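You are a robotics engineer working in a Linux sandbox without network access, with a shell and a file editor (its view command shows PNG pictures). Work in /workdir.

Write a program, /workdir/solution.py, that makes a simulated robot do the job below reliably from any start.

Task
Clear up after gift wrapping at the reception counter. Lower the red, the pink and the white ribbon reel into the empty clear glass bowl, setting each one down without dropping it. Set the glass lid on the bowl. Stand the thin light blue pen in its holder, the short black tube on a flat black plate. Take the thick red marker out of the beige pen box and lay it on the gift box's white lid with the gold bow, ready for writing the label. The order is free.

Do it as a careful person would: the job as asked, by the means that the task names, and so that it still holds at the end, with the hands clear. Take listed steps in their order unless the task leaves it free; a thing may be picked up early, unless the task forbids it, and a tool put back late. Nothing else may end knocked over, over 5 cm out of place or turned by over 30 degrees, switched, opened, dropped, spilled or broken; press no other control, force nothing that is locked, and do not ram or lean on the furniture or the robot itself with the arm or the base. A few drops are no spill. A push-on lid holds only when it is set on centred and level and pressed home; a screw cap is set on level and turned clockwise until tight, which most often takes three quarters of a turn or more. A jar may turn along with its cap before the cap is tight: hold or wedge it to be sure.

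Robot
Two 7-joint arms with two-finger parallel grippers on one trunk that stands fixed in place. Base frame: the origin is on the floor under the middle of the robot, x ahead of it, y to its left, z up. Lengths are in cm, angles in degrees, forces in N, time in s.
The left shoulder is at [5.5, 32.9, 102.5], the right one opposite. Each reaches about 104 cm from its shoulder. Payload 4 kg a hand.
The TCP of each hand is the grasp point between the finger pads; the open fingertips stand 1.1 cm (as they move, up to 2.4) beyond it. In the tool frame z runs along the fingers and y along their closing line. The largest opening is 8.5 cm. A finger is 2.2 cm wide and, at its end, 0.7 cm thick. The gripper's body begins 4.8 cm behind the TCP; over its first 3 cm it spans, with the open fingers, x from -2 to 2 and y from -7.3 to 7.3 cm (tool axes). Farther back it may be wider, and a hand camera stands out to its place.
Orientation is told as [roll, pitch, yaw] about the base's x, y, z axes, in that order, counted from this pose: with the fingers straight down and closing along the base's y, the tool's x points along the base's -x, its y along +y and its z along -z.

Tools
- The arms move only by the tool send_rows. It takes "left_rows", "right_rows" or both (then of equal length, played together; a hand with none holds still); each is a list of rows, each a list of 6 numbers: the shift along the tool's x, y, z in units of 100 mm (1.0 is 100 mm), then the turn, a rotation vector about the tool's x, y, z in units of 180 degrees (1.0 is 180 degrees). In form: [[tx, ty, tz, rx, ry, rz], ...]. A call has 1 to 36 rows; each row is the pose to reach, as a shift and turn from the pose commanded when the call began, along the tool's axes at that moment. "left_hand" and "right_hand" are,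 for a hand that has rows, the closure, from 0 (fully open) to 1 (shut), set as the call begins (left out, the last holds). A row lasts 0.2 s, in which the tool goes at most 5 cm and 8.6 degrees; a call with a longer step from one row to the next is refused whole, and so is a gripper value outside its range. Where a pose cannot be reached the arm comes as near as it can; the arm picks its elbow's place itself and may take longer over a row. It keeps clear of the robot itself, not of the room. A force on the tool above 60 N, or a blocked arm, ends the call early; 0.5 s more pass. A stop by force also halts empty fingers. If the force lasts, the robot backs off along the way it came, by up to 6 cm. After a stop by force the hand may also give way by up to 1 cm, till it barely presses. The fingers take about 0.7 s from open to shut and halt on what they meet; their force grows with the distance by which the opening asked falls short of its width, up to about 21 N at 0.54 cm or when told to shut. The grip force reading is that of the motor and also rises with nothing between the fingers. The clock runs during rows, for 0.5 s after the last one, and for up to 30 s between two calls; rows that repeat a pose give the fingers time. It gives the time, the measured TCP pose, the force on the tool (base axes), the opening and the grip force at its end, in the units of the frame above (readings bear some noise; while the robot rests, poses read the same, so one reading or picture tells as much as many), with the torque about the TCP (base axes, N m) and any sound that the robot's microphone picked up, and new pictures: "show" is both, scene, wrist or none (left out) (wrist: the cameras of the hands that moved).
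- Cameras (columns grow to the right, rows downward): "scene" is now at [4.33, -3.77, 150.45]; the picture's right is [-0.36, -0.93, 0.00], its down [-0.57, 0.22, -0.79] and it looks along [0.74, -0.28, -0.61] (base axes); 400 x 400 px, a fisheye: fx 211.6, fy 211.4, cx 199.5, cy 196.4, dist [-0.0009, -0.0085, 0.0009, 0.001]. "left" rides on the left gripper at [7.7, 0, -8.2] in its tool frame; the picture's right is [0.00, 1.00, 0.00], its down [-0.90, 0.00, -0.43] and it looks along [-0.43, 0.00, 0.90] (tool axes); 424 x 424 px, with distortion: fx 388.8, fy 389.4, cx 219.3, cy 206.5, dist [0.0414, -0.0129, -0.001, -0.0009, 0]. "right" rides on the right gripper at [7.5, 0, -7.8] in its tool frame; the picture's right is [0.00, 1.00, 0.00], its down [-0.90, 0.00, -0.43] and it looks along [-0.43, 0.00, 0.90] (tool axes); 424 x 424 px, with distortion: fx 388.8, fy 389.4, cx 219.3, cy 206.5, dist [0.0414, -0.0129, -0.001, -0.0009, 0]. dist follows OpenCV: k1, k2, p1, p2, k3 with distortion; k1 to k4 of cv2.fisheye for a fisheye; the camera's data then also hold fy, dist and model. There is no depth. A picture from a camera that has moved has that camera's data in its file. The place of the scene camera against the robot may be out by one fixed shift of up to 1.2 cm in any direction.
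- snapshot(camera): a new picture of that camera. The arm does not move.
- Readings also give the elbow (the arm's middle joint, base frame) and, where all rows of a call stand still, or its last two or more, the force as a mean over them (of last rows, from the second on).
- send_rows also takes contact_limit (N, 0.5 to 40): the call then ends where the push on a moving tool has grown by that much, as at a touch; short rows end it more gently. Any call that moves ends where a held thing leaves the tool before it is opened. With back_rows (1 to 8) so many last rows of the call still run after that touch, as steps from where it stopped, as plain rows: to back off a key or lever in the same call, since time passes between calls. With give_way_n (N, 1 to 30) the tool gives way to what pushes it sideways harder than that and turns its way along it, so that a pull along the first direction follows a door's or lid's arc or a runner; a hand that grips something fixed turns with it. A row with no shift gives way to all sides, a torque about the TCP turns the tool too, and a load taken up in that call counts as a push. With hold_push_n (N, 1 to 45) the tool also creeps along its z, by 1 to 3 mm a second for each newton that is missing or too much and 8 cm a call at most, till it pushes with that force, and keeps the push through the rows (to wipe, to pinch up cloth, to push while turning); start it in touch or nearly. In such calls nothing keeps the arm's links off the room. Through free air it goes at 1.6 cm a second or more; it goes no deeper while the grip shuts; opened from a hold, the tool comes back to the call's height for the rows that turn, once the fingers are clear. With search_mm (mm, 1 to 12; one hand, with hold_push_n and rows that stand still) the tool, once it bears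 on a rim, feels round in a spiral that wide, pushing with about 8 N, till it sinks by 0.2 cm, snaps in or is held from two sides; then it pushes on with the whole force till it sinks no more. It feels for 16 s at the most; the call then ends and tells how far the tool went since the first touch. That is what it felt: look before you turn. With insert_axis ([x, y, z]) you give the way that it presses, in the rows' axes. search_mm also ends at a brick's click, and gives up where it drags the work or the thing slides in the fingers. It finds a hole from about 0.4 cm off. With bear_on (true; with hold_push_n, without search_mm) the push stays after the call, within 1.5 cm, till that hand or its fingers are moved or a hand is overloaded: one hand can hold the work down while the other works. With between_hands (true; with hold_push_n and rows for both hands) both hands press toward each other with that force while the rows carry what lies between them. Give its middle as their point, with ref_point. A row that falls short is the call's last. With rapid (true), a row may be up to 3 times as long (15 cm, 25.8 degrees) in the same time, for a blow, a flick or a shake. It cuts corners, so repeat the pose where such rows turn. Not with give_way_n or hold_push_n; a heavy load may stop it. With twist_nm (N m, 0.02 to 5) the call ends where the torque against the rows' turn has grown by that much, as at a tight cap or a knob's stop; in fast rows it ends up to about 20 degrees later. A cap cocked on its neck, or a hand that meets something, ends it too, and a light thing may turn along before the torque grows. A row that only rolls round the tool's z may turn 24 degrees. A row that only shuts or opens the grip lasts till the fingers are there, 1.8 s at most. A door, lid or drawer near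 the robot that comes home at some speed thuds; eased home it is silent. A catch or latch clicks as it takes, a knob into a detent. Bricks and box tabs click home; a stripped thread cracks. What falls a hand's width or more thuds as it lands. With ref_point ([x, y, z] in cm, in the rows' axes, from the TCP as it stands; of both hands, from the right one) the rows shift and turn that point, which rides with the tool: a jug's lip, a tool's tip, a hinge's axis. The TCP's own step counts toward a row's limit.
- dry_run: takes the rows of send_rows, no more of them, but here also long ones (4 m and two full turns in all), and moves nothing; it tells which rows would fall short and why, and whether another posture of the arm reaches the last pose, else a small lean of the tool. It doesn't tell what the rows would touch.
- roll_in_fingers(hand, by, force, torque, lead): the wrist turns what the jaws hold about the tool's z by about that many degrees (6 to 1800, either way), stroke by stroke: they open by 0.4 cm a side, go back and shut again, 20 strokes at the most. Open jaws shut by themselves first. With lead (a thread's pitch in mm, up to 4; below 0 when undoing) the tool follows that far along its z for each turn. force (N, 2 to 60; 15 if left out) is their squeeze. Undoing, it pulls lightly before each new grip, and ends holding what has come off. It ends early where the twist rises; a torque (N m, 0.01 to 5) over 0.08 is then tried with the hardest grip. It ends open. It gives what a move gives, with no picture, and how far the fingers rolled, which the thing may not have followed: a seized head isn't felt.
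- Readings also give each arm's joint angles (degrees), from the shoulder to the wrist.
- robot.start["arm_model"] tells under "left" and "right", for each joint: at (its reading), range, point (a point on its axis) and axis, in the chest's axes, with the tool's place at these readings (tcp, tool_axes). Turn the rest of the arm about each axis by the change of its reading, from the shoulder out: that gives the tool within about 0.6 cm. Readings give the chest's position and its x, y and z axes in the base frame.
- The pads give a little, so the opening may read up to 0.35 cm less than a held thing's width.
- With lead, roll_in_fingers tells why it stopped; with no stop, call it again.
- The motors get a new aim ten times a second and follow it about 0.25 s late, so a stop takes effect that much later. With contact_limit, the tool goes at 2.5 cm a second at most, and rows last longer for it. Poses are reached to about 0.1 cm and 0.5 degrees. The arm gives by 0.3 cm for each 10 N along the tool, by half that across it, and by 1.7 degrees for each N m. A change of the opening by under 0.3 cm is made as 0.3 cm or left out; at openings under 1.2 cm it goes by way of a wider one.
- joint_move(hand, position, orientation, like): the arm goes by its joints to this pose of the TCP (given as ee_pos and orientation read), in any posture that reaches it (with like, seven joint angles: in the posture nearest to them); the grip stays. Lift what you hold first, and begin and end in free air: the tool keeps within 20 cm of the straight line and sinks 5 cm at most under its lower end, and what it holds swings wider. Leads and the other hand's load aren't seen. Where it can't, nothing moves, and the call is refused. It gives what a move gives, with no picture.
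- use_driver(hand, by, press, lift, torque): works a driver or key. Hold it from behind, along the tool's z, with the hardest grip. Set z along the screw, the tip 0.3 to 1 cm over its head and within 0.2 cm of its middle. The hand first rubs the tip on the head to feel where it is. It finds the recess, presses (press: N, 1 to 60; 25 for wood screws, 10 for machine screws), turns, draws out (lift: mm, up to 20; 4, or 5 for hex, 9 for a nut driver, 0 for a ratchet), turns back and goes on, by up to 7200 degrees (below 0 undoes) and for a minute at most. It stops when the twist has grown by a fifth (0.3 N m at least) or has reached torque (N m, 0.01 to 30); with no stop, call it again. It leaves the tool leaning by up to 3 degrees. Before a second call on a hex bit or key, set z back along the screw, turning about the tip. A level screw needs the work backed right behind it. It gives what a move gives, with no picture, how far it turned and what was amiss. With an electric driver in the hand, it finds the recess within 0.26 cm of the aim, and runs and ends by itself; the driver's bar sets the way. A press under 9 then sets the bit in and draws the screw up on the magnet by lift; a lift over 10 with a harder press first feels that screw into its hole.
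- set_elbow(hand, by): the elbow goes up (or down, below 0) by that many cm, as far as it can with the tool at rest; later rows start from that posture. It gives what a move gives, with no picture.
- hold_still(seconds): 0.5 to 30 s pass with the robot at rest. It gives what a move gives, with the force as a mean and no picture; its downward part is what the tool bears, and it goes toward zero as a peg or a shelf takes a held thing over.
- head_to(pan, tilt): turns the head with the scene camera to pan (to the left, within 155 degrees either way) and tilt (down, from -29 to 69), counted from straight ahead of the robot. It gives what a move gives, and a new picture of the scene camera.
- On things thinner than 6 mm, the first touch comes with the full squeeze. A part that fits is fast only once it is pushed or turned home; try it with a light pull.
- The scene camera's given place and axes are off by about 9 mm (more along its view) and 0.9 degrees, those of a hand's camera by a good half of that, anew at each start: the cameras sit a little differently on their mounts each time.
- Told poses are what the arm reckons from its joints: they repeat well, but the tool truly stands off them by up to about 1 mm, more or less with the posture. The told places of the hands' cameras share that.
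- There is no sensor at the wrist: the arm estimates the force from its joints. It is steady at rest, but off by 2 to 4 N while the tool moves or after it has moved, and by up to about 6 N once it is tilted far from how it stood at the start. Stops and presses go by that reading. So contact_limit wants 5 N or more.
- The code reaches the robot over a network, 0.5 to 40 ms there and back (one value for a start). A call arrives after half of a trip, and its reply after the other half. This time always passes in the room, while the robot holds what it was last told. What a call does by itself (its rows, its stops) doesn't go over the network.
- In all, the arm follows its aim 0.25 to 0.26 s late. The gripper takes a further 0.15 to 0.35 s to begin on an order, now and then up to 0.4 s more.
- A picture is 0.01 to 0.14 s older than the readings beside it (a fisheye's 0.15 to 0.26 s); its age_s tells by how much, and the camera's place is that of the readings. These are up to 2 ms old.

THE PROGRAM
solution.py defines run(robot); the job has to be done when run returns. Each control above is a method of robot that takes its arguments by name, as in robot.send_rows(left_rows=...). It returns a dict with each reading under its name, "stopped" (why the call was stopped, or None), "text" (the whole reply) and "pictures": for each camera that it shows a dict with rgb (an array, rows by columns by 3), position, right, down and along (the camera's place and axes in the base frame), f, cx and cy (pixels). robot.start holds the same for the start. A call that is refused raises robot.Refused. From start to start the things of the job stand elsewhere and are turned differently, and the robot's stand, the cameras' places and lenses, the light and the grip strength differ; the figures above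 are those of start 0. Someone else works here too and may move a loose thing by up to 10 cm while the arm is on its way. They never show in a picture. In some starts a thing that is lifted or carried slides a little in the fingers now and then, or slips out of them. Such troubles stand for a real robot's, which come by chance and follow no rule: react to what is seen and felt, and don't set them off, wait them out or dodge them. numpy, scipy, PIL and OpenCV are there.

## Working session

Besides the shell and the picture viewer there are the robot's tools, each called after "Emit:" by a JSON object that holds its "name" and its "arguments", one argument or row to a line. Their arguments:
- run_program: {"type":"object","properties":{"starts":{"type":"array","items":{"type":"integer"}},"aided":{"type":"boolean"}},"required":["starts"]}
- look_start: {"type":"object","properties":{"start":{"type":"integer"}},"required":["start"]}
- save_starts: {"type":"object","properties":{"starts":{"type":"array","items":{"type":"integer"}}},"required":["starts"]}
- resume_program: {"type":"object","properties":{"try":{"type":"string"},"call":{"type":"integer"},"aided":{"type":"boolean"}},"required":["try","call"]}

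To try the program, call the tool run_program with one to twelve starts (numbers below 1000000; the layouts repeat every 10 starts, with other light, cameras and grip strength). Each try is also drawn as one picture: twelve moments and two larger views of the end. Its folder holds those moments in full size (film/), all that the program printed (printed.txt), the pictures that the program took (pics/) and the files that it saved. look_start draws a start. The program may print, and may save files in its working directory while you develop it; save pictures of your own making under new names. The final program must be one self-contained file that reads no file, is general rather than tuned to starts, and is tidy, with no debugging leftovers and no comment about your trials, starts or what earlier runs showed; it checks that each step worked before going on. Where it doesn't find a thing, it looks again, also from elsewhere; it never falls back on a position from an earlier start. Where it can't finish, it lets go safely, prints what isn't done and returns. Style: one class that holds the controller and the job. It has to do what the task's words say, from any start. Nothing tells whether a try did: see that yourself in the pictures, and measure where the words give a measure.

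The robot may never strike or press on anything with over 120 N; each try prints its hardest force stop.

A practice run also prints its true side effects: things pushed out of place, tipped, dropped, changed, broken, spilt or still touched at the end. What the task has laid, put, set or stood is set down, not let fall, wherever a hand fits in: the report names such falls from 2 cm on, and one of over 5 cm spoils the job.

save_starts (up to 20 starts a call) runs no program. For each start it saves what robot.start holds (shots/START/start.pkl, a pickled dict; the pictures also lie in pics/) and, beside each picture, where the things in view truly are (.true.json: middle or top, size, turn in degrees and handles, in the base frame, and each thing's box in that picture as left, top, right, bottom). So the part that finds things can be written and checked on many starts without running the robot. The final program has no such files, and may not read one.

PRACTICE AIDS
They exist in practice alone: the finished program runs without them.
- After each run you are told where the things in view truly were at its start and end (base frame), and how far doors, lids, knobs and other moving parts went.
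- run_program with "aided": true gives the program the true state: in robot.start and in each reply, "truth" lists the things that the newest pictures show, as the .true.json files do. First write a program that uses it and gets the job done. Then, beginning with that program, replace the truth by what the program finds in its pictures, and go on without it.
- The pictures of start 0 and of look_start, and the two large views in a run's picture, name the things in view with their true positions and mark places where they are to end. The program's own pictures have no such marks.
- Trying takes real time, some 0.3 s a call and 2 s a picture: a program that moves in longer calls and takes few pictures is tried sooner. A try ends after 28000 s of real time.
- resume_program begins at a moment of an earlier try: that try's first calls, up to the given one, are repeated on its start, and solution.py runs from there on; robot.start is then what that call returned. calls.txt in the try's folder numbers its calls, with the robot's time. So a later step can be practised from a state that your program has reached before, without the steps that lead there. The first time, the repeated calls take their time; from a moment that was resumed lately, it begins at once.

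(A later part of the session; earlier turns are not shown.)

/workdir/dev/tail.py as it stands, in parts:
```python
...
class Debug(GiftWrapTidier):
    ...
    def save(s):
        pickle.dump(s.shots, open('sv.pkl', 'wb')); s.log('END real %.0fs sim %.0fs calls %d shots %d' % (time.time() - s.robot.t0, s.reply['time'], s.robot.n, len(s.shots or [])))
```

```bash
cd /workdir && cat runs/018_start104/printed.txt; sed -n 55,85p runs/018_start104/calls.txt | cut -c1-220; ls runs/018_start104/pics | tr '\n' ' '
```

```text
white reel: no grasp takes the white reel to its place
marker: the marker did not come to rest as it should
white reel: no grasp takes the white reel to its place
white reel: no grasp takes the white reel to its place
Not done: white reel
55 135.6 s send_rows
56 137.9 s send_rows
57 145.7 s send_rows
58 146.4 s send_rows
59 148.2 s set_elbow
60 148.2 s snapshot
61 153.6 s send_rows
62 157.7 s send_rows
63 159.2 s send_rows
64 163.1 s send_rows
65 163.1 s snapshot
66 171.5 s send_rows
67 173.0 s send_rows
68 177.5 s send_rows
69 177.5 s snapshot
70 179.1 s send_rows
71 181.1 s send_rows
72 181.1 s snapshot
73 184.9 s send_rows
74 184.9 s snapshot
75 188.4 s send_rows
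76 189.3 s send_rows
77 193.6 s send_rows
78 195.7 s send_rows
79 198.9 s send_rows
80 198.9 s snapshot
81 201.2 s send_rows
82 203.6 s send_rows
83 205.3 s send_rows
84 208.1 s send_rows
85 209.8 s send_rows
000_left.json 000_left.png 000_right.json 000_right.png 000_scene.json 000_scene.png 007_right.json 007_right.png 010_right.json 010_right.png 012_right.json 012_right.png 015_right.json 015_right.png 017_right.json 017_right.png 020_right.json 020_right.png 025_left.json 025_left.png 027_left.json 027_left.png 030_left.json 030_left.png 032_left.json 032_left.png 035_left.json 035_left.png 037_left.json 037_left.png 040_left.json 040_left.png 046_right.json 046_right.png 056_right.json 056_right.png 063_right.json 063_right.png 068_right.json 068_right.png 079_right.json 079_right.png 086_right.json 086_right.png 091_left.json 091_left.png 094_left.json 094_left.png 097_left.json 097_left.png 104_right.json 104_right.png 114_right.json 114_right.png 117_right.json 117_right.png 122_right.json 122_right.png 124_right.json 124_right.png 128_right.json 128_right.png 136_right.json 136_right.png 139_right.json 139_right.png 143_left.json 143_left.png 160_right.json 160_right.png 163_right.json 163_right.png 170_right.json 170_right.png 173_right.json 173_right.png 180_left.json 180_left.png 183_left.json 183_left.png 187_right.json 187_right.png 189_right.json 189_right.png 192_right.json 192_right.png 195_right.json 195_right.png 198_right.json 198_right.png 201_right.json 201_right.png 204_right.json 204_right.png 206_right.json 206_right.png 208_right.json 208_right.png 211_right.json 211_right.png 213_right.json 213_right.png 215_right.json 215_right.png 219_left.json 219_left.png 221_left.json 221_left.png 224_left.json 224_left.png 226_left.json 226_left.png 228_left.json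 228_left.png 230_left.json 230_left.png 232_left.json 232_left.png 239_right.json 239_right.png 241_right.json 241_right.png 244_right.json 244_right.png 247_right.json 247_right.png 250_right.json 250_right.png 253_right.json 253_right.png 256_right.json 256_right.png 258_right.json 258_right.png 260_right.json 260_right.png 262_right.json 262_right.png 264_right.json 264_right.png 266_right.json 266_right.png 271_left.json 271_left.png 273_left.json 273_left.png 275_left.json 275_left.png 277_left.json 277_left.png 279_left.json 279_left.png 281_left.json 281_left.png 283_left.json 283_left.png 290_right.json 290_right.png 292_right.json 292_right.png 296_right.json 296_right.png 304_right.json 304_right.png 307_right.json 307_right.png 312_right.json 312_right.png 315_right.json 315_right.png 318_right.json 318_right.png 320_right.json 320_right.png 323_right.json 323_right.png 325_right.json 325_right.png 
```

```bash
cd /workdir && python3 - <<'EOF'
from PIL import Image, ImageDraw
fs=['027_left','091_left','094_left','097_left','219_left','221_left']
W=Image.new('RGB',(424*3,424*2))
for i,f in enumerate(fs):
    im=Image.open(f'runs/018_start104/pics/{f}.png').convert('RGB')
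    ImageDraw.Draw(im).text((5,5),f,fill=(255,255,0))
    W.paste(im,(424*(i%3),424*(i//3)))
W.save('pics/m.png')
EOF
sed -n 86,115p runs/018_start104/calls.txt | tr '\n' ';'; ls runs/018_start104
```

```text
86 217.5 s send_rows;87 223.0 s send_rows;88 223.0 s snapshot;89 227.6 s send_rows;90 230.7 s send_rows;91 230.7 s snapshot;92 232.3 s send_rows;93 234.4 s send_rows;94 239.6 s send_rows;95 239.7 s snapshot;96 245.4 s send_rows;97 245.4 s snapshot;98 253.2 s send_rows;99 260.0 s send_rows;100 260.0 s snapshot;101 264.6 s send_rows;102 267.7 s send_rows;103 269.2 s send_rows;104 273.1 s send_rows;105 275.2 s send_rows;106 278.4 s send_rows;107 278.4 s snapshot;108 282.0 s send_rows;109 282.0 s snapshot;110 286.1 s send_rows;111 288.0 s send_rows;112 292.7 s send_rows;113 292.8 s snapshot;114 295.3 s send_rows;115 297.2 s send_rows;calls.txt
film
film.png
pics
printed.txt
solution.py
```

View /workdir/pics/m.png

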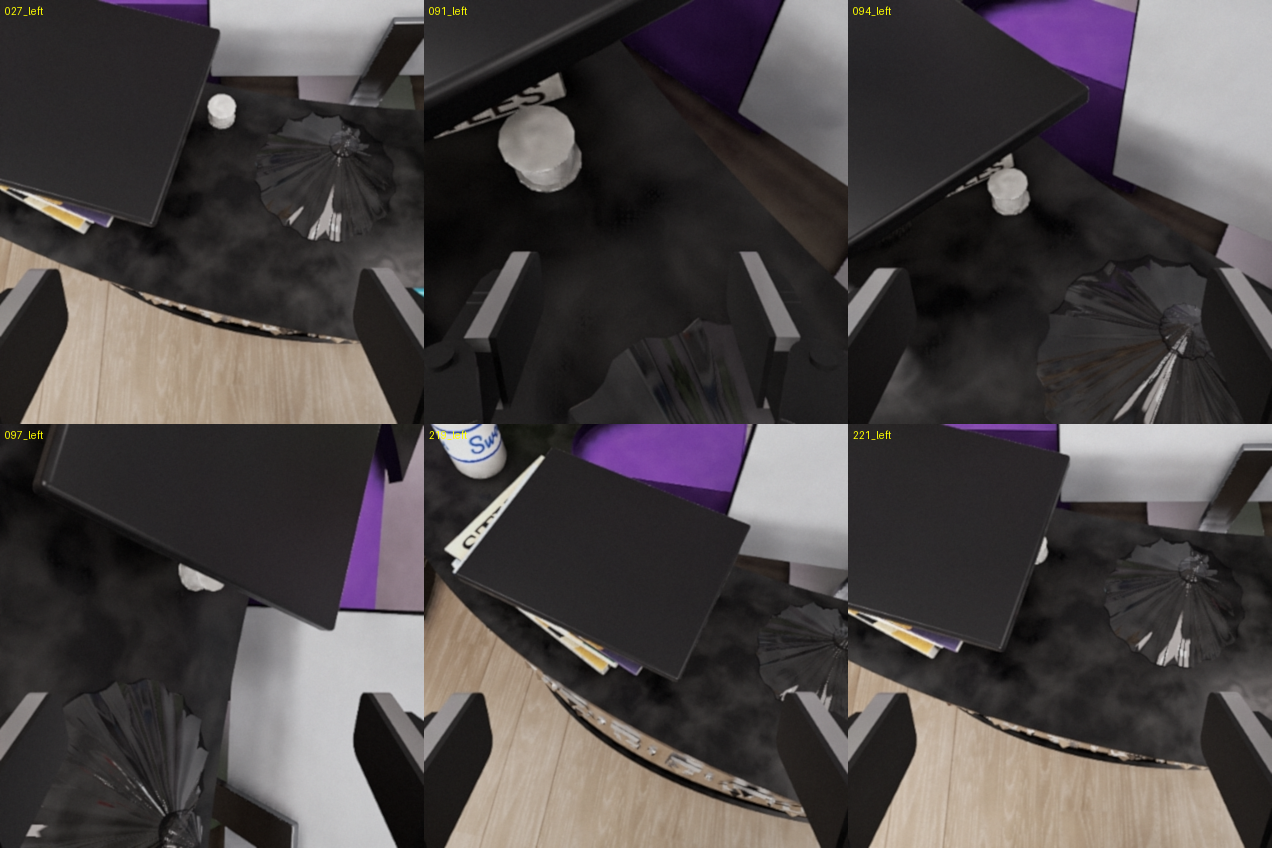

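```bash
cd /workdir && cat parts/b_motion.py
```

```text
class GiftWrapTidier:
    """Controls the robot and does the job. A step that does not work raises RuntimeError."""

    def __init__(self, robot):
        self.robot = robot
        self.mishaps = (RuntimeError, ValueError, LookupError, robot.Refused)
        self.reply = robot.start
        self.mount = {hand: np.zeros(6) for hand in HANDS}
        self.calibrated = False
        self.counter = USUAL_COUNTER_HEIGHT
        self.counter_edges = None
        self.things = {}
        self.unsure = set()
        self.held = None
        self.supposed = {}
        self.leeway = 0.0
        self.quality = {}

    # ---------------------------------------------------------------- moving

    def pose(self, hand):
        axes = Rotation.from_euler("xyz", self.reply[f"{hand}_orientation"], degrees=True).as_matrix()
        return np.array(self.reply[f"{hand}_ee_pos"], float), axes @ FINGERS_DOWN

    def opening(self, hand):
        return float(np.clip(self.reply[f"{hand}_opening"], 0, FULL_OPENING))

    def load(self, hand):
        return self.held if self.held and self.held.hand == hand else None

    def note(self, reply):
        """Take in a reply; notice where the held thing now is, or that it has gone."""
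        self.reply = {**self.reply, "stopped": None, **reply}
        held = self.held
        if held:
            self.things[held.name] = compose(self.pose(held.hand), inverse(held.pose))
            if self.opening(held.hand) < held.width * 0.4 or "left the" in (self.reply["stopped"] or ""):
                self.held = None
                del self.things[held.name]
                raise RuntimeError(f"the {held.name} slipped out of the fingers")

    def follow(self, hand, places, axes, **options):
        """Move through the poses. Tells whether something stopped the hand."""
        done = 0
        while done < len(places):
            place, frame = self.pose(hand)
            turns = Rotation.from_matrix(frame.T @ axes[done:done + 36]).as_rotvec() / np.pi
            rows = np.c_[(places[done:done + 36] - place) @ frame / 10, turns]
            rows = rows[np.cumsum(np.linalg.norm(turns, axis=1) > 0.9) == 0]
            self.note(self.robot.send_rows(**{f"{hand}_rows": rows.tolist()}, **options))
            done += len(rows)
            if self.reply["stopped"]:
                return True
            place, frame = self.pose(hand)
            if np.linalg.norm(place - places[done - 1]) > 1.0 or turn_between(frame, axes[done - 1]) > 4.0:
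                raise RuntimeError(f"the {hand} arm fell short of its way")
        return False

    def glide(self, hand, goal, guard=None):
        """Go straight to a pose; with a guard (N), slowly and only as long as nothing is touched."""
        start = self.pose(hand)
        length, angle = extent(hand, start, goal)
        pace = 0.55 if self.load(hand) else 1.0
        count = int(max(length / (0.5 if guard else 2.8 * pace), angle / (5.0 * pace))) + 2
        parts = np.arange(1, count + 1) / count
        parts = parts if guard else parts * parts * (3 - 2 * parts)
        if self.follow(hand, *between(hand, start, goal, parts), **({"contact_limit": guard} if guard else {})):
            raise RuntimeError(f"the {hand} hand met something on its way")

    def touch_down(self, hand, goal, beyond=2.0):
        """Lower the hand until it bears on something, at most this far beyond goal; an early touch counts
        only if it repeats. Gives the height of the touch above goal, or None if nothing was felt."""
        for _ in range(3):
            above = self.pose(hand)[0][2] - goal[0][2]
            heights = np.r_[np.arange(above - 0.4, 0.9, -0.4), np.arange(min(above - 0.1, 0.8), -beyond, -0.125)]
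            places, axes = goal[0] + np.outer(heights, UP), np.tile(goal[1], (len(heights), 1, 1))
            if not self.follow(hand, places, axes, contact_limit=TOUCH):
                return None
            touch = self.pose(hand)[0][2] - goal[0][2]
            if touch < 0.2 or above - touch < 0.2:
                break
        return touch

    def set_fingers(self, hand, opening):
        """Drive the fingers to an opening; 0 grips."""
        closure = float(np.clip(1 - opening / FULL_OPENING, 0, 1))
        self.note(self.robot.send_rows(**{f"{hand}_rows": [[0.0] * 6] * 3, f"{hand}_hand": closure}))

    def travel(self, hand, goal):
        for waypoint in self.route(hand, self.pose(hand), goal):
            self.glide(hand, waypoint)
            self.raise_elbow(hand)

    def raise_elbow(self, hand):
        """Bring the elbow back up if it has strayed from where the plans expect it."""
        stray = posture(hand, *stacked([self.pose(hand)])).elbow[0] - self.reply[f"{hand}_elbow"]
        if np.linalg.norm(stray) > 7.0:
            self.note(self.robot.set_elbow(hand=hand, by=max(stray[2], 1.0)))

    def unwind(self, hand):
        """Bring an arm that is in free air into its home posture, with the camera on top."""
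        orientation = Rotation.from_matrix(HOME[hand][1] @ FINGERS_DOWN).as_euler("xyz", degrees=True)
        self.note(self.robot.joint_move(hand=hand, position=HOME[hand][0].tolist(),
                                        orientation=orientation.tolist(), like=HOME_JOINTS))

    def park(self, hand):
        if np.linalg.norm(self.pose(hand)[0] - HOME[hand][0]) > 1.0:
            self.travel(hand, HOME[hand])
        if not self.load(hand) and np.abs(np.subtract(self.reply[f"{hand}_joint angles"], HOME_JOINTS)).max() > 45:
            self.unwind(hand)

    def loosen(self, hand):
        """Park a free arm whose shoulder has wound itself up toward the end of its range."""
        if np.abs(self.reply[f"{hand}_joint angles"][:3]).max() > 135:
            self.park(hand)

    def withdraw(self, hand):
        """Get an empty hand out of wherever it has stopped, and park it."""
        if self.opening(hand) > 0.3 and self.reply[f"{hand}_gripper_force"] > 8:
            self.set_fingers(hand, self.opening(hand) + OPEN_TO_LEAVE)
        for way_out in (lambda pose: pose, lambda pose: backed(pose, 5.0), lambda pose: shifted(pose, 8 * UP)):
            with suppress(*self.mishaps):
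                self.glide(hand, way_out(self.pose(hand)), GUARD)
                return self.park(hand)
        with suppress(*self.mishaps):
            self.glide(hand, shifted(self.pose(hand), max(HOME[hand][0][2] - self.pose(hand)[0][2], 0) * UP), GUARD)
        if self.pose(hand)[0][2] > self.counter + 24:
            self.unwind(hand)

    # ---------------------------------------------------------------- room and reach

    def distances(self, points, ignore=()):
        """Distance of each point to the nearest thing, as far as it is under 8 cm."""
        flat = points.reshape(-1, 3)
        nearest = np.full(len(flat), 8.0)
        for name, (place, axes) in self.things.items():
            bound = 8 + max(np.linalg.norm(np.abs(box).max(axis=0)) for box in SOLIDS[name])
            close = np.flatnonzero(np.abs(flat[:, 1] - place[1]) < bound) if name not in ignore else []
            close = close[np.sum((flat[close] - place) ** 2, axis=1) < bound ** 2] if len(close) else close
            if len(close):
                nearest[close] = np.minimum(nearest[close], solid_distance(name, (flat[close] - place) @ axes))
        return nearest.reshape(points.shape[:-1])

    @contextmanager
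    def supposing(self, poses):
        """Reckon for a while as if hands stood at these poses."""
        before, self.supposed = self.supposed, {**self.supposed, **poses}
        try:
            yield
        finally:
            self.supposed = before

    def arm_balls(self, hand):
        """Middles and radii of balls that cover an arm."""
        place, axes = self.supposed.get(hand) or self.pose(hand)
        own = np.array([[0, -3.5, -1], [0, 3.5, -1], [0, -4, -6], [0, 4, -6], [7.5, 0, -10], [5.5, -2, -15],
                        [5.5, 2, -15], [-2, 0, -11], [0, 0, -16], [0, 0, -21], [0, 0, -26]])
        elbow = self.reply[f"{hand}_elbow"]
        if hand in self.supposed:
            elbow = posture(hand, place[None], axes[None]).elbow[0]
        links = np.r_[np.linspace(place - WRIST_TO_TCP * axes[:, 2], elbow, 7), np.linspace(elbow, SHOULDERS[hand], 8)]
        return np.r_[place + own @ axes.T, links], np.r_[[4.2] * 7, [5.0] * 4, [6.0] * 15]

    def gaps(self, hand, places, axes, opening, load=None, ignore=(), low=False):
        """For many tool poses, the room to spare at each point of the arm and its load.
        With low, the finger pads may come down to the counter."""
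        own, room = hand_points(round(opening, 1))
        if load:
            carried = carried_points(load)
            own, room, ignore = np.r_[own, carried], np.r_[room, np.full(len(carried), 0.2)], (*ignore, load.name)
        arm = posture(hand, places, axes)
        forearm = np.linspace(arm.wrist, arm.elbow, 7, axis=1)[:, 1:]
        points = np.concatenate([places[:, None] + own @ axes.transpose(0, 2, 1), forearm], axis=1)
        room = np.r_[room, np.full(6, LINK_RADIUS)]
        heights = points[..., 2] - self.counter + 1.2 * low * (room < 0.25)
        spare = np.minimum(self.distances(points, ignore) + self.leeway, heights)
        middles, radii = self.arm_balls(other(hand))
        near = cdist(np.r_[places, arm.wrist], middles).min(axis=1).reshape(2, -1).min(axis=0) < 40
        if near.any():
            apart = (cdist(points[near].reshape(-1, 3), middles) - radii).min(axis=1) - 3.0
            spare[near] = np.minimum(spare[near], apart.reshape(near.sum(), -1))
        return spare - room

    def ease(self, hand, places, axes, opening, enough=1.0, **options):
        """How well the arm reaches and fits at many tool poses: below 0 it does not, about 1 is well."""
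        reach = posture(hand, places, axes).reach
        fit = np.full(len(places), -1.0)
        for part in np.array_split(np.flatnonzero(reach >= 0), 1 + len(places) // 1000):
            if len(part):
                fit[part] = self.gaps(hand, places[part], axes[part], opening, **options).min(axis=1) / enough
        return np.minimum(reach, fit) * (1 + 0.1 * (reach + np.minimum(fit, 2))).clip(min=1)

    @staticmethod
    def ways_out(pose):
        """Poses behind and above a pose."""
        flat = unit(pose[1][:, 2] * [1, 1, 0] + 0.02 * unit(pose[0] * [1, 1, 0]))
        moves = sorted(product((2.5, 5, 8, 10, 13, 17, 22), (0, 2, 4.5, 8, 14), (0, 10, 22)),
                       key=lambda move: np.hypot(*move[:2]) + 0.15 * move[2])
        return [backed(pose, 5), backed(pose, 9)] + [
            (pose[0] + rise * UP - back * flat, turn(np.cross(flat, UP), lean) @ pose[1]) for rise, back, lean in moves]

    def room_under(self, load, places, axes):
        """The least distance between other things and a load that has slid down in the fingers."""
        if not load:
            return 0.0
        points = places[:, None] + carried_points(load) @ axes.transpose(0, 2, 1)
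        return self.distances(points - SLIDE * UP, (load.name,)).min()

    def passage(self, hand, start, goal, opening, load, may_slide=True):
        """A test for the legs of a way from start to goal. The room it asks for narrows toward the ends."""
        first = stacked([start])
        owed = np.minimum(self.gaps(hand, *first, opening, load)[0], 0) - 0.05
        least_reach = min(0.0, posture(hand, *first).reach[0] - 0.15)
        least_room = min(0.0, self.room_under(load, *stacked([start, goal])) - 0.1) if may_slide else -np.inf

        def passable(a, b):
            length, angle = extent(hand, a, b)
            places, axes = between(hand, a, b, np.linspace(0, 1, int(max(length / 0.9, angle / 3.5)) + 2))
            if posture(hand, places, axes).reach.min() < least_reach:
                return False
            if self.room_under(load, places, axes) < least_room:
                return False
            needed = np.clip(0.1 * (cdist(places, [start[0], goal[0]]).min(axis=1, keepdims=True) - 4), 0, TRAVEL_GAP)
            needed = needed + owed * (np.linalg.norm(places - start[0], axis=1, keepdims=True) < 12)
            return all(np.all(self.gaps(hand, places[k::4], axes[k::4], opening, load) >= needed[k::4])
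                       for k in (2, 0, 1, 3) if k < len(places))
        return passable

    def route(self, hand, start, goal, opening=None, load=None):
        """Waypoints of a short, free way from start to goal."""
        opening, load = self.opening(hand) if opening is None else opening, load or self.load(hand)
        passable = self.passage(hand, start, goal, opening, load)
        if passable(start, goal):
            return [goal]
        exits, entries = ([end] + self.roomy(hand, self.ways_out(end), opening, load) for end in (start, goal))
        leaves = lru_cache(None)(lambda i: i == 0 or passable(start, exits[i]))
        arrives = lru_cache(None)(lambda k: k == 0 or passable(entries[k], goal))

        def cost(pair):
            way = np.array([start[0], exits[pair[0]][0], entries[pair[1]][0], goal[0]])
            return np.linalg.norm(np.diff(way, axis=0), axis=1).sum() + 0.3 * way[1:3, 2].sum()

        pairs = sorted(product(range(len(exits)), range(len(entries))), key=cost)
        pairs = pairs[:40] + pairs[40:400:4] + pairs[400::23]
        for i, k in islice((pair for pair in pairs if leaves(pair[0]) and arrives(pair[1])), 150):
            if passable(exits[i], entries[k]):
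                return [exits[i]] * (i > 0) + [entries[k]] * (k > 0) + [goal]
        middle = (start[0] + goal[0]) / 2
        for height, distance in ((124, 52), (132, 44)):
            bearing = azimuth_of(middle - SHOULDERS[hand])
            via = SHOULDERS[hand] * [1, 1, 0] + distance * heading(bearing) + height * UP, tool_axes(bearing, 35)
            i = next((i for i in range(len(exits)) if leaves(i) and passable(exits[i], via)), None)
            k = next((k for k in range(len(entries)) if arrives(k) and passable(via, entries[k])), None)
            if i is not None and k is not None:
                return [exits[i]] * (i > 0) + [via] + [entries[k]] * (k > 0) + [goal]
        raise RuntimeError(f"there is no free way for the {hand} hand")

    def has_route(self, *way, **options):
        try:
            return bool(self.route(*way, **options))
        except RuntimeError:
            return False

    def roomy(self, hand, poses, opening, load):
        """Those of the poses that the arm reaches with room to spare."""
        return [pose for pose, ease in zip(poses, self.ease(hand, *stacked(poses), opening, load=load)) if ease > 0.1]
```

```bash
cd /workdir && cat dev/mc.py; cat dev/off.py; ls runs/014_start44 runs/013_start34; cat dev/ed.py; cat build.sh; cat dev/res.sh
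```

```text
from off import *
from p1 import ats
import os
runs=sorted(glob.glob('/workdir/runs/01[34]*/state_32.pkl'))
def state(f):
    j=fresh(); vars(j).update(pickle.load(open(f,'rb'))); return j
def pts(name,pose):
    if name in('gift box','holder','pen box'):
        P=np.vstack([box_points(lo,hi,1.0) for lo,hi in SOLIDS[name] if len(lo)==3])
    else: P=solid_points(name)
    return pose[0]+P@pose[1].T
def move(j,name,rng):
    riders=j.riders(name)
    for _ in range(200):
        d=heading(rng.uniform(0,360))*rng.uniform(4,10); pose=shifted(j.things[name],d); P=pts(name,pose)
        edge=-(P[:,:2]@j.counter_edges[:,:2].T+j.counter_edges[:,2]).max()
        if j.distances(P,(name,*riders)).min()>1.0 and edge>(-3 if name in('lid','bowl','gift box','holder') else -1) and not (name!='bowl' and j.in_bowl(pose[0])):
            for r in (name,*riders): j.things[r]=shifted(j.things[r],d)
            return d
def do(j,name,log):
    for k in range(4):
        for lee in LEE:
            j.leeway=lee
            try:
                with j.supposing(HOME): o=j.plan(name)
                break
            except (RuntimeError,LookupError) as e: o=None
        if o is None: log.append(name+' FAIL'); return False
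        # can the hand get there?
        with j.supposing(HOME): ok=j.has_route(o.pick.hand,HOME[o.pick.hand],backed(compose(o.pick.start,o.pick.pose),STANDOFF),o.pick.width+OPEN_TO_TAKE)
        log.append('%s%s%s %.2f%s'%(name[:3],'' if o.final else '*',o.pick.hand[0].upper(),o.ease,(' lee%.1f'%lee if lee else '')+('' if ok else ' NOROUTE')))
        j.things[name]=o.goal; j.leeway=0
        if o.final: return True
    log.append(name+' LOOP'); return False
LEE=(0,0.3,0.6)
if __name__=='__main__':
    for seed in range(int(sys.argv[1]),int(sys.argv[2])):
        rng=np.random.default_rng(seed); f=runs[seed%len(runs)]; j=state(f); order=[*REELS,'marker','pen','lid']
        step=order[rng.integers(6)]; what=step if rng.random()<0.6 and step!='marker' else SUPPORTS[step]; log=[]; good=True; t=time.time()
        for name in order:
            if name==step:
                d=move(j,what,rng); log.append('[%s %s]'%(what,None if d is None else np.round(j.things[what][0][:2],1)))
            good&=do(j,name,log)
        print(seed,f.split('/')[-2][-2:],'ok' if good else 'BAD',' '.join(log),'%.0fs'%(time.time()-t),flush=True)
import sys,glob,pickle,numpy as np,time
sys.path.insert(0,'/workdir/dev')
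from data import *
from mont import mont
np.set_printoptions(precision=2,suppress=True,linewidth=220)
src=''.join(open(f).read() for f in sorted(glob.glob('/workdir/parts/[a-y]*.py')))
open('/tmp/sol.py','w').write(src)
exec(compile(src,'/tmp/sol.py','exec'))
J=GiftWrapTidier
def setpose(j,h,pose,opening=8.5):
    j.reply[h+'_ee_pos']=list(pose[0]); j.reply[h+'_orientation']=list(Rotation.from_matrix(pose[1]@FINGERS_DOWN).as_euler('xyz',degrees=True))
    j.reply[h+'_opening']=opening; j.reply[h+'_elbow']=posture(h,*stacked([pose])).elbow[0]
def fresh():
    j=J(Item(start={},Refused=KeyError))
    for h in HANDS: setpose(j,h,HOME[h])
    return j
def views_of(j,S): return [j.make_view(s['cam'],s,s['pose'],s['opening']) for s in S if s['cam']!='scene']
def run_views(run,idx=None):
    S=pickle.load(open(glob.glob(f'/workdir/runs/{run}/sv.pkl')[0],'rb')); j=fresh(); j.calibrated=True
    last=S[-1]; j.mount=last['mount']; j.counter=last['counter']; j.things=dict(S[min(13,len(S)-1)]['things'])
    return j,S,{i:j.make_view(S[i]['cam'],S[i],S[i]['pose'],S[i]['opening']) for i in (range(len(S)) if idx is None else idx)}
runs/013_start34:
calls.txt
film
film.png
log.txt
pics
printed.txt
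solution.py
state_187.pkl
state_207.pkl
state_313.pkl
state_32.pkl
state_47.pkl
state_63.pkl
sv.pkl

runs/014_start44:
calls.txt
film
film.png
log.txt
pics
printed.txt
solution.py
state_116.pkl
state_164.pkl
state_32.pkl
state_47.pkl
state_63.pkl
state_96.pkl
sv.pkl
def sub(f,a,b):
    f='/workdir/parts/'+f.replace('.py','')+'.py' if '/' not in f else f
    s=open(f).read(); assert s.count(a)==1,(f,a[:60],s.count(a)); open(f,'w').write(s.replace(a,b))
def swap(f,a,b,new):
    "replace from marker a up to (not including) marker b"
    f='/workdir/parts/'+f.replace('.py','')+'.py' if '/' not in f else f
    s=open(f).read(); i=s.index(a); k=s.index(b,i+1) if b else len(s); open(f,'w').write(s[:i]+new+s[k:])
#!/bin/bash
# build.sh: final file (debug-only quality lines removed); build.sh X: with the debug tail and dev/X.py
cd /workdir
if [ -z "$1" ]; then cat parts/[a-z]*.py | grep -v "self.quality" > solution.py; else cat parts/[a-y]*.py dev/tail.py dev/$1.py > solution.py; fi
python3 -m py_compile solution.py
#!/bin/bash
# res.sh STATEFILE 'python statements using j'
cd /workdir
cat > dev/_res.py <<EOT
def run(robot):
    j = Debug(Spy(robot)); j.restore('/workdir/$1')
    try:
        $2
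    except Exception:
        j.log(traceback.format_exc())
    j.save()
EOT
./build.sh _res
```

```bash
cd /workdir && cat parts/d_find.py
```

```text
    # ---------------------------------------------------------------- finding things

    def plan_view(self, views, height, near, cell, colour=None):
        """The views laid over each other on a level plane at this height above the counter.
        near is (middle, half sides). Gives the cells' places, edges and share of a colour."""
        places = np.asarray(near[0])[:2] + square_grid(near[1], cell)
        points = np.dstack([places, np.full(places.shape[:2], self.counter + height)])
        seen, edges, share = np.full(places.shape[:2], 0.5), 0j, 0.0
        for view in views:
            pixels = self.project(view, points)
            free = cv2.erode(sample(view.free, pixels), np.ones((3, 3), np.uint8))
            pixel_size = np.linalg.norm(view.eye - points.mean(axis=(0, 1))) / view.optics[0]
            grey = cv2.GaussianBlur(view.rgb.mean(axis=2), (0, 0), max(0.7, 0.5 * cell / pixel_size))
            size, direction = edge_field(sample(np.log(grey + 15), pixels))
            seen, edges = seen + free, edges + free * direction * np.tanh(size / cell / 0.45)
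            if colour:
                share = share + free * sample(view.masks[colour].astype(np.float32), pixels)
        return Item(places=places, edges=edges / seen, share=share / seen, seen=seen - 0.5, cover=1 - 0.5 / seen)

    def standing(self, place, height=0.0, yaw=0.0):
        return np.array([place[0], place[1], self.counter + height]), turn(UP, yaw)

    @staticmethod
    def widened(near, by):
        return near[0], np.add(near[1], by)

    @staticmethod
    def peak_within(score, places, near):
        return peak(np.where(within(places, near), score, -1), places)

    def find_rectangle(self, views, size, near, cell, colour, weight, yaws):
        """Middle, yaw and score of a box's top, by its edges and its colour or else its foot."""
        radius = np.hypot(*size[:2]) / 2 + 1
        plan = self.plan_view(views, size[2], self.widened(near, radius), cell, colour)
        if not colour:
            plan.edges += self.plan_view(views, 0.0, self.widened(near, radius), cell).edges
        grid = square_grid(radius, cell)
        best = (None, 0.0, -1.0)
        for yaw in yaws:
            distance = box_distance(grid @ turn(UP, yaw)[:2, :2], np.array(size[:2]) / 2)
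            score = seen_share(plan, plan.edges, outline_template(distance, cell))
            if colour:
                score += weight * seen_share(plan, plan.share, (distance < -0.5) / np.sum(distance < -0.5))
            place, value = self.peak_within(score, plan.places, near)
            if value > best[2]:
                best = (place, yaw, value)
        return best

    def find_box(self, views, name, near):
        """A box or the folder; the gift box is first tried where it was."""
        if name == "gift box" and self.last_place(name, near):
            pose, share = self.fit(views, name, self.things[name], [0.5, 0.5, 0, 0, 0, 1.5], (6, 4, 2))
            self.quality[name] = -share
            if share > 0.55:
                return pose
        size, colour, weight, least = {"gift box": (GIFT_SIZE, "pale", 0.5, 0.5),
                                       "pen box": (PEN_BOX_SIZE, None, 0.0, 0.3),
                                       "folder": (FOLDER_SIZE, "plain", 0.4, 0.3)}[name]
        place, yaw, _ = self.find_rectangle(views, size, near, 0.5, colour, weight, np.arange(-90, 90, 2.5))
        yaws = yaw + np.arange(-3, 3.1, 0.5)
        place, yaw, score = self.find_rectangle(views, size, (place, 1.5), 0.2, colour, weight, yaws)
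        self.quality[name] = score
        pose = self.standing(place, size[2], yaw - 180 * (heading(yaw + 90) @ [*place, 0] < 0))
        if score < least:
            return None
        return self.fit(views, name, pose, [1, 1, 0, 0, 0, 3], (4, 2))[0] if name in LOOKS else pose

    def fluted(self, views, rings, place, cell=0.08):
        """Middle and score of fluted glass close to place; rings lists the radii of its edges by height."""
        plans = {height: self.plan_view(views, height, (place, GLASS_OUTSIDE + 2), cell) for height in rings}
        grid = square_grid(GLASS_OUTSIDE + 1, cell)
        distance, angle = np.linalg.norm(grid, axis=-1), np.degrees(np.arctan2(grid[..., 1], grid[..., 0]))
        found = []
        for phase in np.linspace(0, FLUTE_PERIOD, 8, endpoint=False):
            ridge = np.maximum(1 - np.abs((angle + phase) % FLUTE_PERIOD - FLUTE_PERIOD / 2) / FLUTE_WIDTH, 0)
            score, seen = 0.0, 0.15
            for height, plan in plans.items():
                template = sum(outline_template(distance - FLUTE_DEPTH * ridge - r, 0.1) for r in rings[height])
                score, seen = score + correlate(plan.edges, template), seen + correlate(plan.cover, np.abs(template))
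            found.append(self.peak_within(score / seen, plan.places, (place, 0.9)))
        return max(found, key=itemgetter(1))

    def find_bowl(self, views, near, cell=0.25):
        plan = self.plan_view(views, BOWL_HEIGHT, self.widened(near, BOWL_RADIUS + 1), cell)
        distance = np.linalg.norm(square_grid(BOWL_RADIUS + 1, cell), axis=-1)
        mean_radius = (GLASS_INSIDE + GLASS_OUTSIDE + FLUTE_DEPTH) / 2
        rough = correlate(plan.edges, outline_template(distance - mean_radius, 0.3))
        rings = {BOWL_HEIGHT: (GLASS_INSIDE, GLASS_OUTSIDE), BOWL_FLOOR: (GLASS_INSIDE,)}
        place, score = self.best_fluted(views, "bowl", rings, rough, plan.places, near)
        self.quality["bowl"] = score
        return self.standing(place) if score > 0.23 else None

    def best_fluted(self, views, name, rings, rough, places, near):
        """The best fluted outline: where the thing was, or at the highest peaks of a rough score."""
        guesses = self.last_place(name, near)
        for _ in range(3):
            guesses.append(self.peak_within(rough, places, near)[0])
            rough = np.where(within(places, (guesses[-1], 1.2)), -1, rough)
        return max((self.fluted(views, rings, place) for place in guesses), key=itemgetter(1))

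    def lid_top(self, views, near, height, cell):
        """A map of how well the ribs and the knob of a level lid at this height show, and its places."""
        apex, knob = (self.plan_view(views, height + h, self.widened(near, LID_RADIUS + 1), cell)
                      for h in (LID_APEX, KNOB_HEIGHT + 0.3))
        distance = np.linalg.norm(square_grid(LID_RADIUS + 1, cell), axis=-1)
        ribs = ((distance > 2.0) & (distance < 7.0)) / np.maximum(distance, 1)
        return (seen_share(apex, apex.edges, -ribs / ribs.sum() * edge_field(distance)[1])
                + seen_share(knob, knob.edges, outline_template(distance - KNOB_RADIUS, max(cell, 0.1)))), apex.places

    def find_lid(self, views, near, cell=0.25):
        """The lid: on the bowl by its knob and ribs, on the counter also by its fluted rim."""
        bowl = self.things["bowl"][0] if "bowl" in self.things else np.zeros(3)
        rim = self.plan_view(views, LID_EDGE, self.widened(near, LID_RADIUS + 1), cell)
        distance = np.linalg.norm(square_grid(LID_RADIUS + 1, cell), axis=-1)
        by_rim = seen_share(rim, rim.edges, outline_template(distance - LID_RADIUS, 0.3))
        by_top = self.lid_top(views, near, 0.0, cell)[0]
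        rough = np.minimum(by_rim, by_top) + 0.3 * (by_rim + by_top)
        rough[within(rim.places, (bowl, BOWL_RADIUS))] = -1
        place, score = self.best_fluted(views, "lid", {LID_EDGE: (GLASS_OUTSIDE,)}, rough, rim.places, near)
        self.quality["lid"] = [score]
        if score > 0.21 and np.linalg.norm(place - bowl[:2]) > BOWL_RADIUS:
            return self.standing(place)
        if not within(bowl, self.widened(near, 3.0)):
            return None
        place, score = self.peak_within(*self.lid_top(views, (bowl, 1.5), LID_SEAT, 0.08), (bowl, 1.5))
        self.quality["lid"] += [score]
        return self.standing(place, LID_SEAT) if score > 0.22 else None

    def find_holder(self, views, near):
        """The holder, by the bright ring on its tube and then the edges of its plate."""
        cell = 0.15
        plan = self.plan_view(views, HOLDER_HEIGHT, self.widened(near, 2), cell, "shiny")
        distance = np.linalg.norm(square_grid(2, cell), axis=-1)
        ring, outside = np.abs(distance - 0.8) < 0.18, np.abs(distance - 1.55) < 0.25
        score = (correlate(plan.edges, outline_template(distance - RING_RADIUS, 0.12))
                 + correlate(plan.share, ring / ring.sum() - outside / outside.sum()))
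        place, value = self.peak_within(score, plan.places, near)
        pose, share = self.fit(views, "holder", self.standing(place, HOLDER_HEIGHT), [1, 1, 0, 0, 0, 0], (3, 2))
        self.quality["holder"] = (value, share)
        if value < (0.5 if np.max(near[1]) > CLOSE_BY else 0.35) or share < 0.4:
            return None
        yaw = self.find_rectangle(views, HOLDER_PLATE, (pose[0], 0.2), 0.12, None, 0, np.arange(-90, 90, 6.0))[1]
        return pose[0], turn(UP, yaw)

    def in_bowl(self, place):
        return "bowl" in self.things and np.linalg.norm((place - self.things["bowl"][0])[:2]) < BOWL_INSIDE - 1

    def fit_reel(self, views, name, place):
        """Pose and share of the outline of a reel that stands, or lies on its side, about this place."""
        floor = BOWL_FLOOR * self.in_bowl(place)
        start = self.standing(place, floor + REEL_HEIGHT / 2)
        pose, share = self.fit(views, name, start, [1, 1, 0, 0, 0, 0], (7, 4, 2))
        for azimuth in range(0, 180, 30) if share < 0.6 else ():
            start = self.standing(place, floor + REEL_RADIUS)[0], lying_axes(azimuth)
            lying, lying_share = self.fit(views, name, start, [1, 1, 0, 0, 0, 15], (4, 2))
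            if lying_share - 0.1 > share:
                pose, share = lying, lying_share - 0.1
        return pose, share

    def find_reel(self, views, name, near):
        """A reel on the counter or in the bowl: where it was, or where patches of its colour agree."""
        guesses = [(place, [v for v in views if self.shows(v, place, name)]) for place in self.last_place(name, near)]
        sightings = [s for s in self.reel_sightings(views, name) if within(s.point, near)]
        while sightings and len(guesses) < 5:
            group = self.agreeing(sightings, 1.2)
            sightings = [s for s in sightings if not any(s is member for member in group)]
            height = self.counter + BOWL_FLOOR * self.in_bowl(group[0].point) + REEL_HEIGHT / 2
            place = np.mean([self.at_height(s.view, s.pixel, height) for s in group], axis=0)
            guesses.append((place, [s.view for s in group]))
        best, best_score = None, 0.5
        for place, seen in guesses:
            pose, share = self.fit_reel(seen, name, place)
            score = share * self.colour_share(views, name, pose) + 0.1 * min(len(seen), 3) - 0.1
            if score > best_score:
                best, best_score = pose, score
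        self.quality[name] = best_score
        return best

    def last_place(self, name, near):
        """The place where a thing was, as a list of guesses, if it is in the area near."""
        return [self.things[name][0]] if name in self.things and within(self.things[name][0], near) else []

    def shows(self, view, point, name):
        """Whether a point of a thing lies in a view, hidden neither by the fingers nor by other things."""
        return sample(view.free, self.project(view, point[None]))[0] > 0.9 and self.in_sight(view.eye, point, name)

    def colour_share(self, views, name, pose):
        """The share of the views that show a thing's colour near its upper end; for the pen, which
        may be in the fingers, wherever most of them do."""
        along = LOOKS[name].points[0, 2] - np.arange(1.3, PEN_BARREL if name == "pen" else 2.0, 3.0)
        colour, points = LOOKS[name].colour, pose[0] + np.outer(along, pose[1][:, 2])
        hits = [[sample(np.float32(view.masks[colour]), self.project(view, point + circle(0.3, 0, 4))).max()
                 for view in views if self.shows(view, point, name)] for point in points]
        return np.mean(max(hits, key=sum) or [0.0])

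    def find_timer(self, views, near):
        group = self.agreeing([s for s in self.timer_sightings(views) if within(s.point, near)], 1.5)
        if not group:
            return None
        return self.fit(views, "timer", (np.mean([s.point for s in group], axis=0), np.eye(3)), [1, 1, 0.3, 0, 0, 0])[0]

    def rod_guesses(self, views, name):
        """Upper ends and directions of a pen's barrel or a marker, from its coloured patches: standing
        or lying on the counter under one patch, or where the planes through two patches meet."""
        radius = radius_of(name)
        patches = [b for view in views for b in self.blobs(view, LOOKS[name].colour, radius)
                   if b.width < 6 * radius and b.solidity > 0.6]
        guesses = []
        for blob in patches if name != "pen" else ():
            rim = self.at_height(blob.view, blob.contour, self.counter + LOOKS[name].rest + MARKER_LENGTH / 2)
            out = unit((blob.point - blob.view.eye) * [1, 1, 0])
            guesses.append((rim[np.argmax(rim @ out)] - radius * out, UP))
        patches = [b for b in patches if b.length > 1.4 * b.width]
        for blob in patches:
            reach = (blob.contour - blob.pixel) @ blob.along
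            blob.ends = blob.pixel + np.outer([reach.min(), reach.max()], blob.along)
            blob.rays = self.rays(blob.view, blob.ends)
            blob.normal = unit(np.cross(*blob.rays))
            blob.girth = blob.width / np.linalg.norm(blob.point - blob.view.eye)
            first, last = self.at_height(blob.view, blob.ends, self.counter + radius)
            if np.linalg.norm(last - first) > 8 and blob.width < 3.2 * radius:
                guesses += [(first, unit(first - last)), (last, unit(last - first))]
        for a, b in combinations(patches, 2):
            if a.view is b.view or np.linalg.norm(np.cross(a.normal, b.normal)) < 0.2:
                continue
            axis = unit(np.cross(a.normal, b.normal))
            axis *= np.sign(axis[2])
            ends = [max((p.view.eye + ray * ((q.view.eye - p.view.eye) @ q.normal / (ray @ q.normal))
                         for ray in p.rays), key=axis.dot) for p, q in ((a, b), (b, a))]
            widths = [p.girth * np.linalg.norm(end - p.view.eye) for p, end in zip((a, b), ends)]
            end, spread = np.mean(ends, axis=0), np.linalg.norm(ends[0] - ends[1])
            if spread < 2.5 and 0 < end[2] - self.counter < 21 and max(widths) < 3.6 * radius:
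                guesses.append((end - 0.5 * radius * axis, axis))
        return guesses

    def unexplained(self, view, name):
        """Where a view shows a thing's colour, apart from on the other known things of that colour."""
        mask = view.masks[LOOKS[name].colour] * view.free
        for each, (place, axes) in self.things.items():
            if each != name and each in LOOKS and LOOKS[each].colour == LOOKS[name].colour:
                pixels = self.project(view, place + 1.1 * LOOKS[each].points @ axes.T)
                cv2.fillConvexPoly(mask, cv2.convexHull(pixels.astype(np.int32)), 0)
        return mask

    def find_rod(self, views, name, near):
        """The pen or a marker, standing, leaning or lying: where it was, or as its patches suggest."""
        def support(pose):
            return self.rod_support(views, name, pose) if self.colour_share(views, name, pose) > 0.55 else 0.0

        for view in views:
            view.stripes = self.unexplained(view, name)
        half = SOLIDS[name][0][1][1]
        guesses = [(end - half * axis, shortest_turn(UP, axis)) for end, axis in self.rod_guesses(views, name)]
        guesses = sorted((guess for guess in guesses if within(guess[0], near)), key=support, reverse=True)
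        pose = max((self.fit_rod(views, name, guess) for guess in guesses[:4]), key=support, default=None)
        if self.last_place(name, near):
            kept = self.fit_rod(views, name, self.things[name])
            if pose is None or support(kept) > 0.85 * support(pose):
                pose = kept
        self.quality[name] = (len(guesses), support(pose) if pose else 0)
        if pose is None or support(pose) < max(2.0, 0.4 * len(views)):
            return None
        if name == "pen" and abs(pose[1][2, 2]) < 0.7:
            flipped = pose[0] + (PEN_LENGTH - PEN_BARREL) * pose[1][:, 2], pose[1] @ turn([1, 0, 0], 180)
            pose = max((pose, flipped), key=lambda p: self.tip_contrast(views, p))
        return pose

    def lies_flat(self, name, pose):
        """Whether a round thing lies on its side on the counter."""
        return abs(pose[1][2, 2]) < 0.12 and pose[0][2] - self.counter < radius_of(name) + 0.5

    def fit_rod(self, views, name, pose):
        """Fit a rod from a guess; one that lies on the counter or stands upright stays exactly so."""
        slack = [1, 1, 1, 4, 4, 0]
        if self.lies_flat(name, pose):
            pose = self.standing(pose[0], radius_of(name))[0], lying_axes(azimuth_of(pose[1][:, 2]))
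            slack = [1, 1, 0, 0, 0, 3]
        elif name != "pen" and pose[1][2, 2] > 0.997 and abs(pose[0][2] - self.counter - LOOKS[name].rest) < 0.7:
            pose, slack = self.standing(pose[0] + 6 * pose[1][:, 2], LOOKS[name].rest), [1, 1, 0.05, 0, 0, 0]
        elif pose[1][2, 2] < 0.7:
            slack = [1, 1, 1, 4, 4, 4]
        return self.fit(views, name, pose, slack, (9, 4, 2))[0]

    def rod_support(self, views, name, pose):
        """The length of a rod that the views show as a stripe of its colour, less any beyond its upper end."""
        top, bottom = LOOKS[name].points[[0, -1], 2]
        along = np.r_[top + 1.6, top + 2.2, np.arange(top - 0.3, bottom, -0.5)]
        weights = np.r_[-2.0, -2.0, np.full(len(along) - 2, 0.5)]
        total = 0.0
        for view in views:
            aside = np.outer([-1.7, 0, 1.7], radius_of(name) * unit(np.cross(pose[1][:, 2], pose[0] - view.eye)))
            pixels = self.project(view, pose[0] + np.outer(along, pose[1][:, 2]) + aside[:, None])
            left, middle, right = sample(view.stripes, pixels)
            total += weights @ (middle * (1 - left * right))
        return total

    def tip_contrast(self, views, pose):
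        """How strongly lengthwise edges show where this pose of the pen puts its dark tip."""
        along = np.linspace(0.6, PEN_LENGTH - PEN_BARREL - 0.8, 16) - PEN_LENGTH / 2
        values = []
        for view in views:
            across = np.outer(np.arange(-0.7, 0.71, 0.1), unit(np.cross(pose[1][:, 2], pose[0] - view.eye)))
            pixels = self.project(view, pose[0] + along[:, None, None] * pose[1][:, 2] + across)
            if sample(view.free, pixels).min() > 0.9:
                profile = np.median(np.log(sample(view.rgb, pixels).mean(axis=2) + 15), axis=0)
                values.append(np.abs(np.diff(profile, 2)).sum())
        return np.median(values) if values else 0.0

    def find_counter(self, views):
        """The dark, bare part of the counter's top in front of and between the things on it."""
        plan = self.plan_view(views, 0.0, WHOLE_COUNTER, 1.0, "dark")
        stands = np.array([self.things[n][0][:2] for n in self.things if n != "folder"])
        bare = (plan.share * (plan.seen + 0.5) > 0.8 * plan.seen) & (plan.seen > 2.5)
        bare &= within(plan.places, (WHOLE_COUNTER[0], 34.5)) & (plan.places[..., 0] < stands[:, 0].max() - 4)
        labels = cv2.connectedComponents(cv2.morphologyEx(np.uint8(bare), cv2.MORPH_OPEN, np.ones((3, 3), np.uint8)))[1]
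        largest = np.argmax(np.bincount(labels.ravel(), minlength=2)[1:]) + 1
        self.counter_edges = ConvexHull(np.r_[plan.places[labels == largest], stands]).equations

    def in_sight(self, eye, point, name, margin=0.1):
        """Whether the line from a point of a thing to an eye keeps clear of the other opaque things."""
        line = np.linspace(point, eye, 40)[1:]
        needed = np.minimum(margin, 0.12 * np.linalg.norm(line - point, axis=1))
        return np.all(self.distances(line, ignore=(name, "bowl", "lid")) > needed)

    def find(self, views, name, near=WHOLE_COUNTER):
        """The pose of a thing as the views show it, or None."""
        if name in REELS:
            return self.find_reel(views, name, near)
        if name in ("pen", "marker", "blue marker"):
            return self.find_rod(views, name, near)
        if name == "pen box" and near is WHOLE_COUNTER:
            markers = [self.things[n][0] for n in ("marker", "blue marker")
                       if n in self.things and self.things[n][1][2, 2] > 0.7]
            return self.find_box(views, name, (markers[-1], 6.0)) if markers else None
        finders = {"timer": self.find_timer, "holder": self.find_holder, "bowl": self.find_bowl, "lid": self.find_lid}
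        return finders[name](views, near) if name in finders else self.find_box(views, name, near)
```

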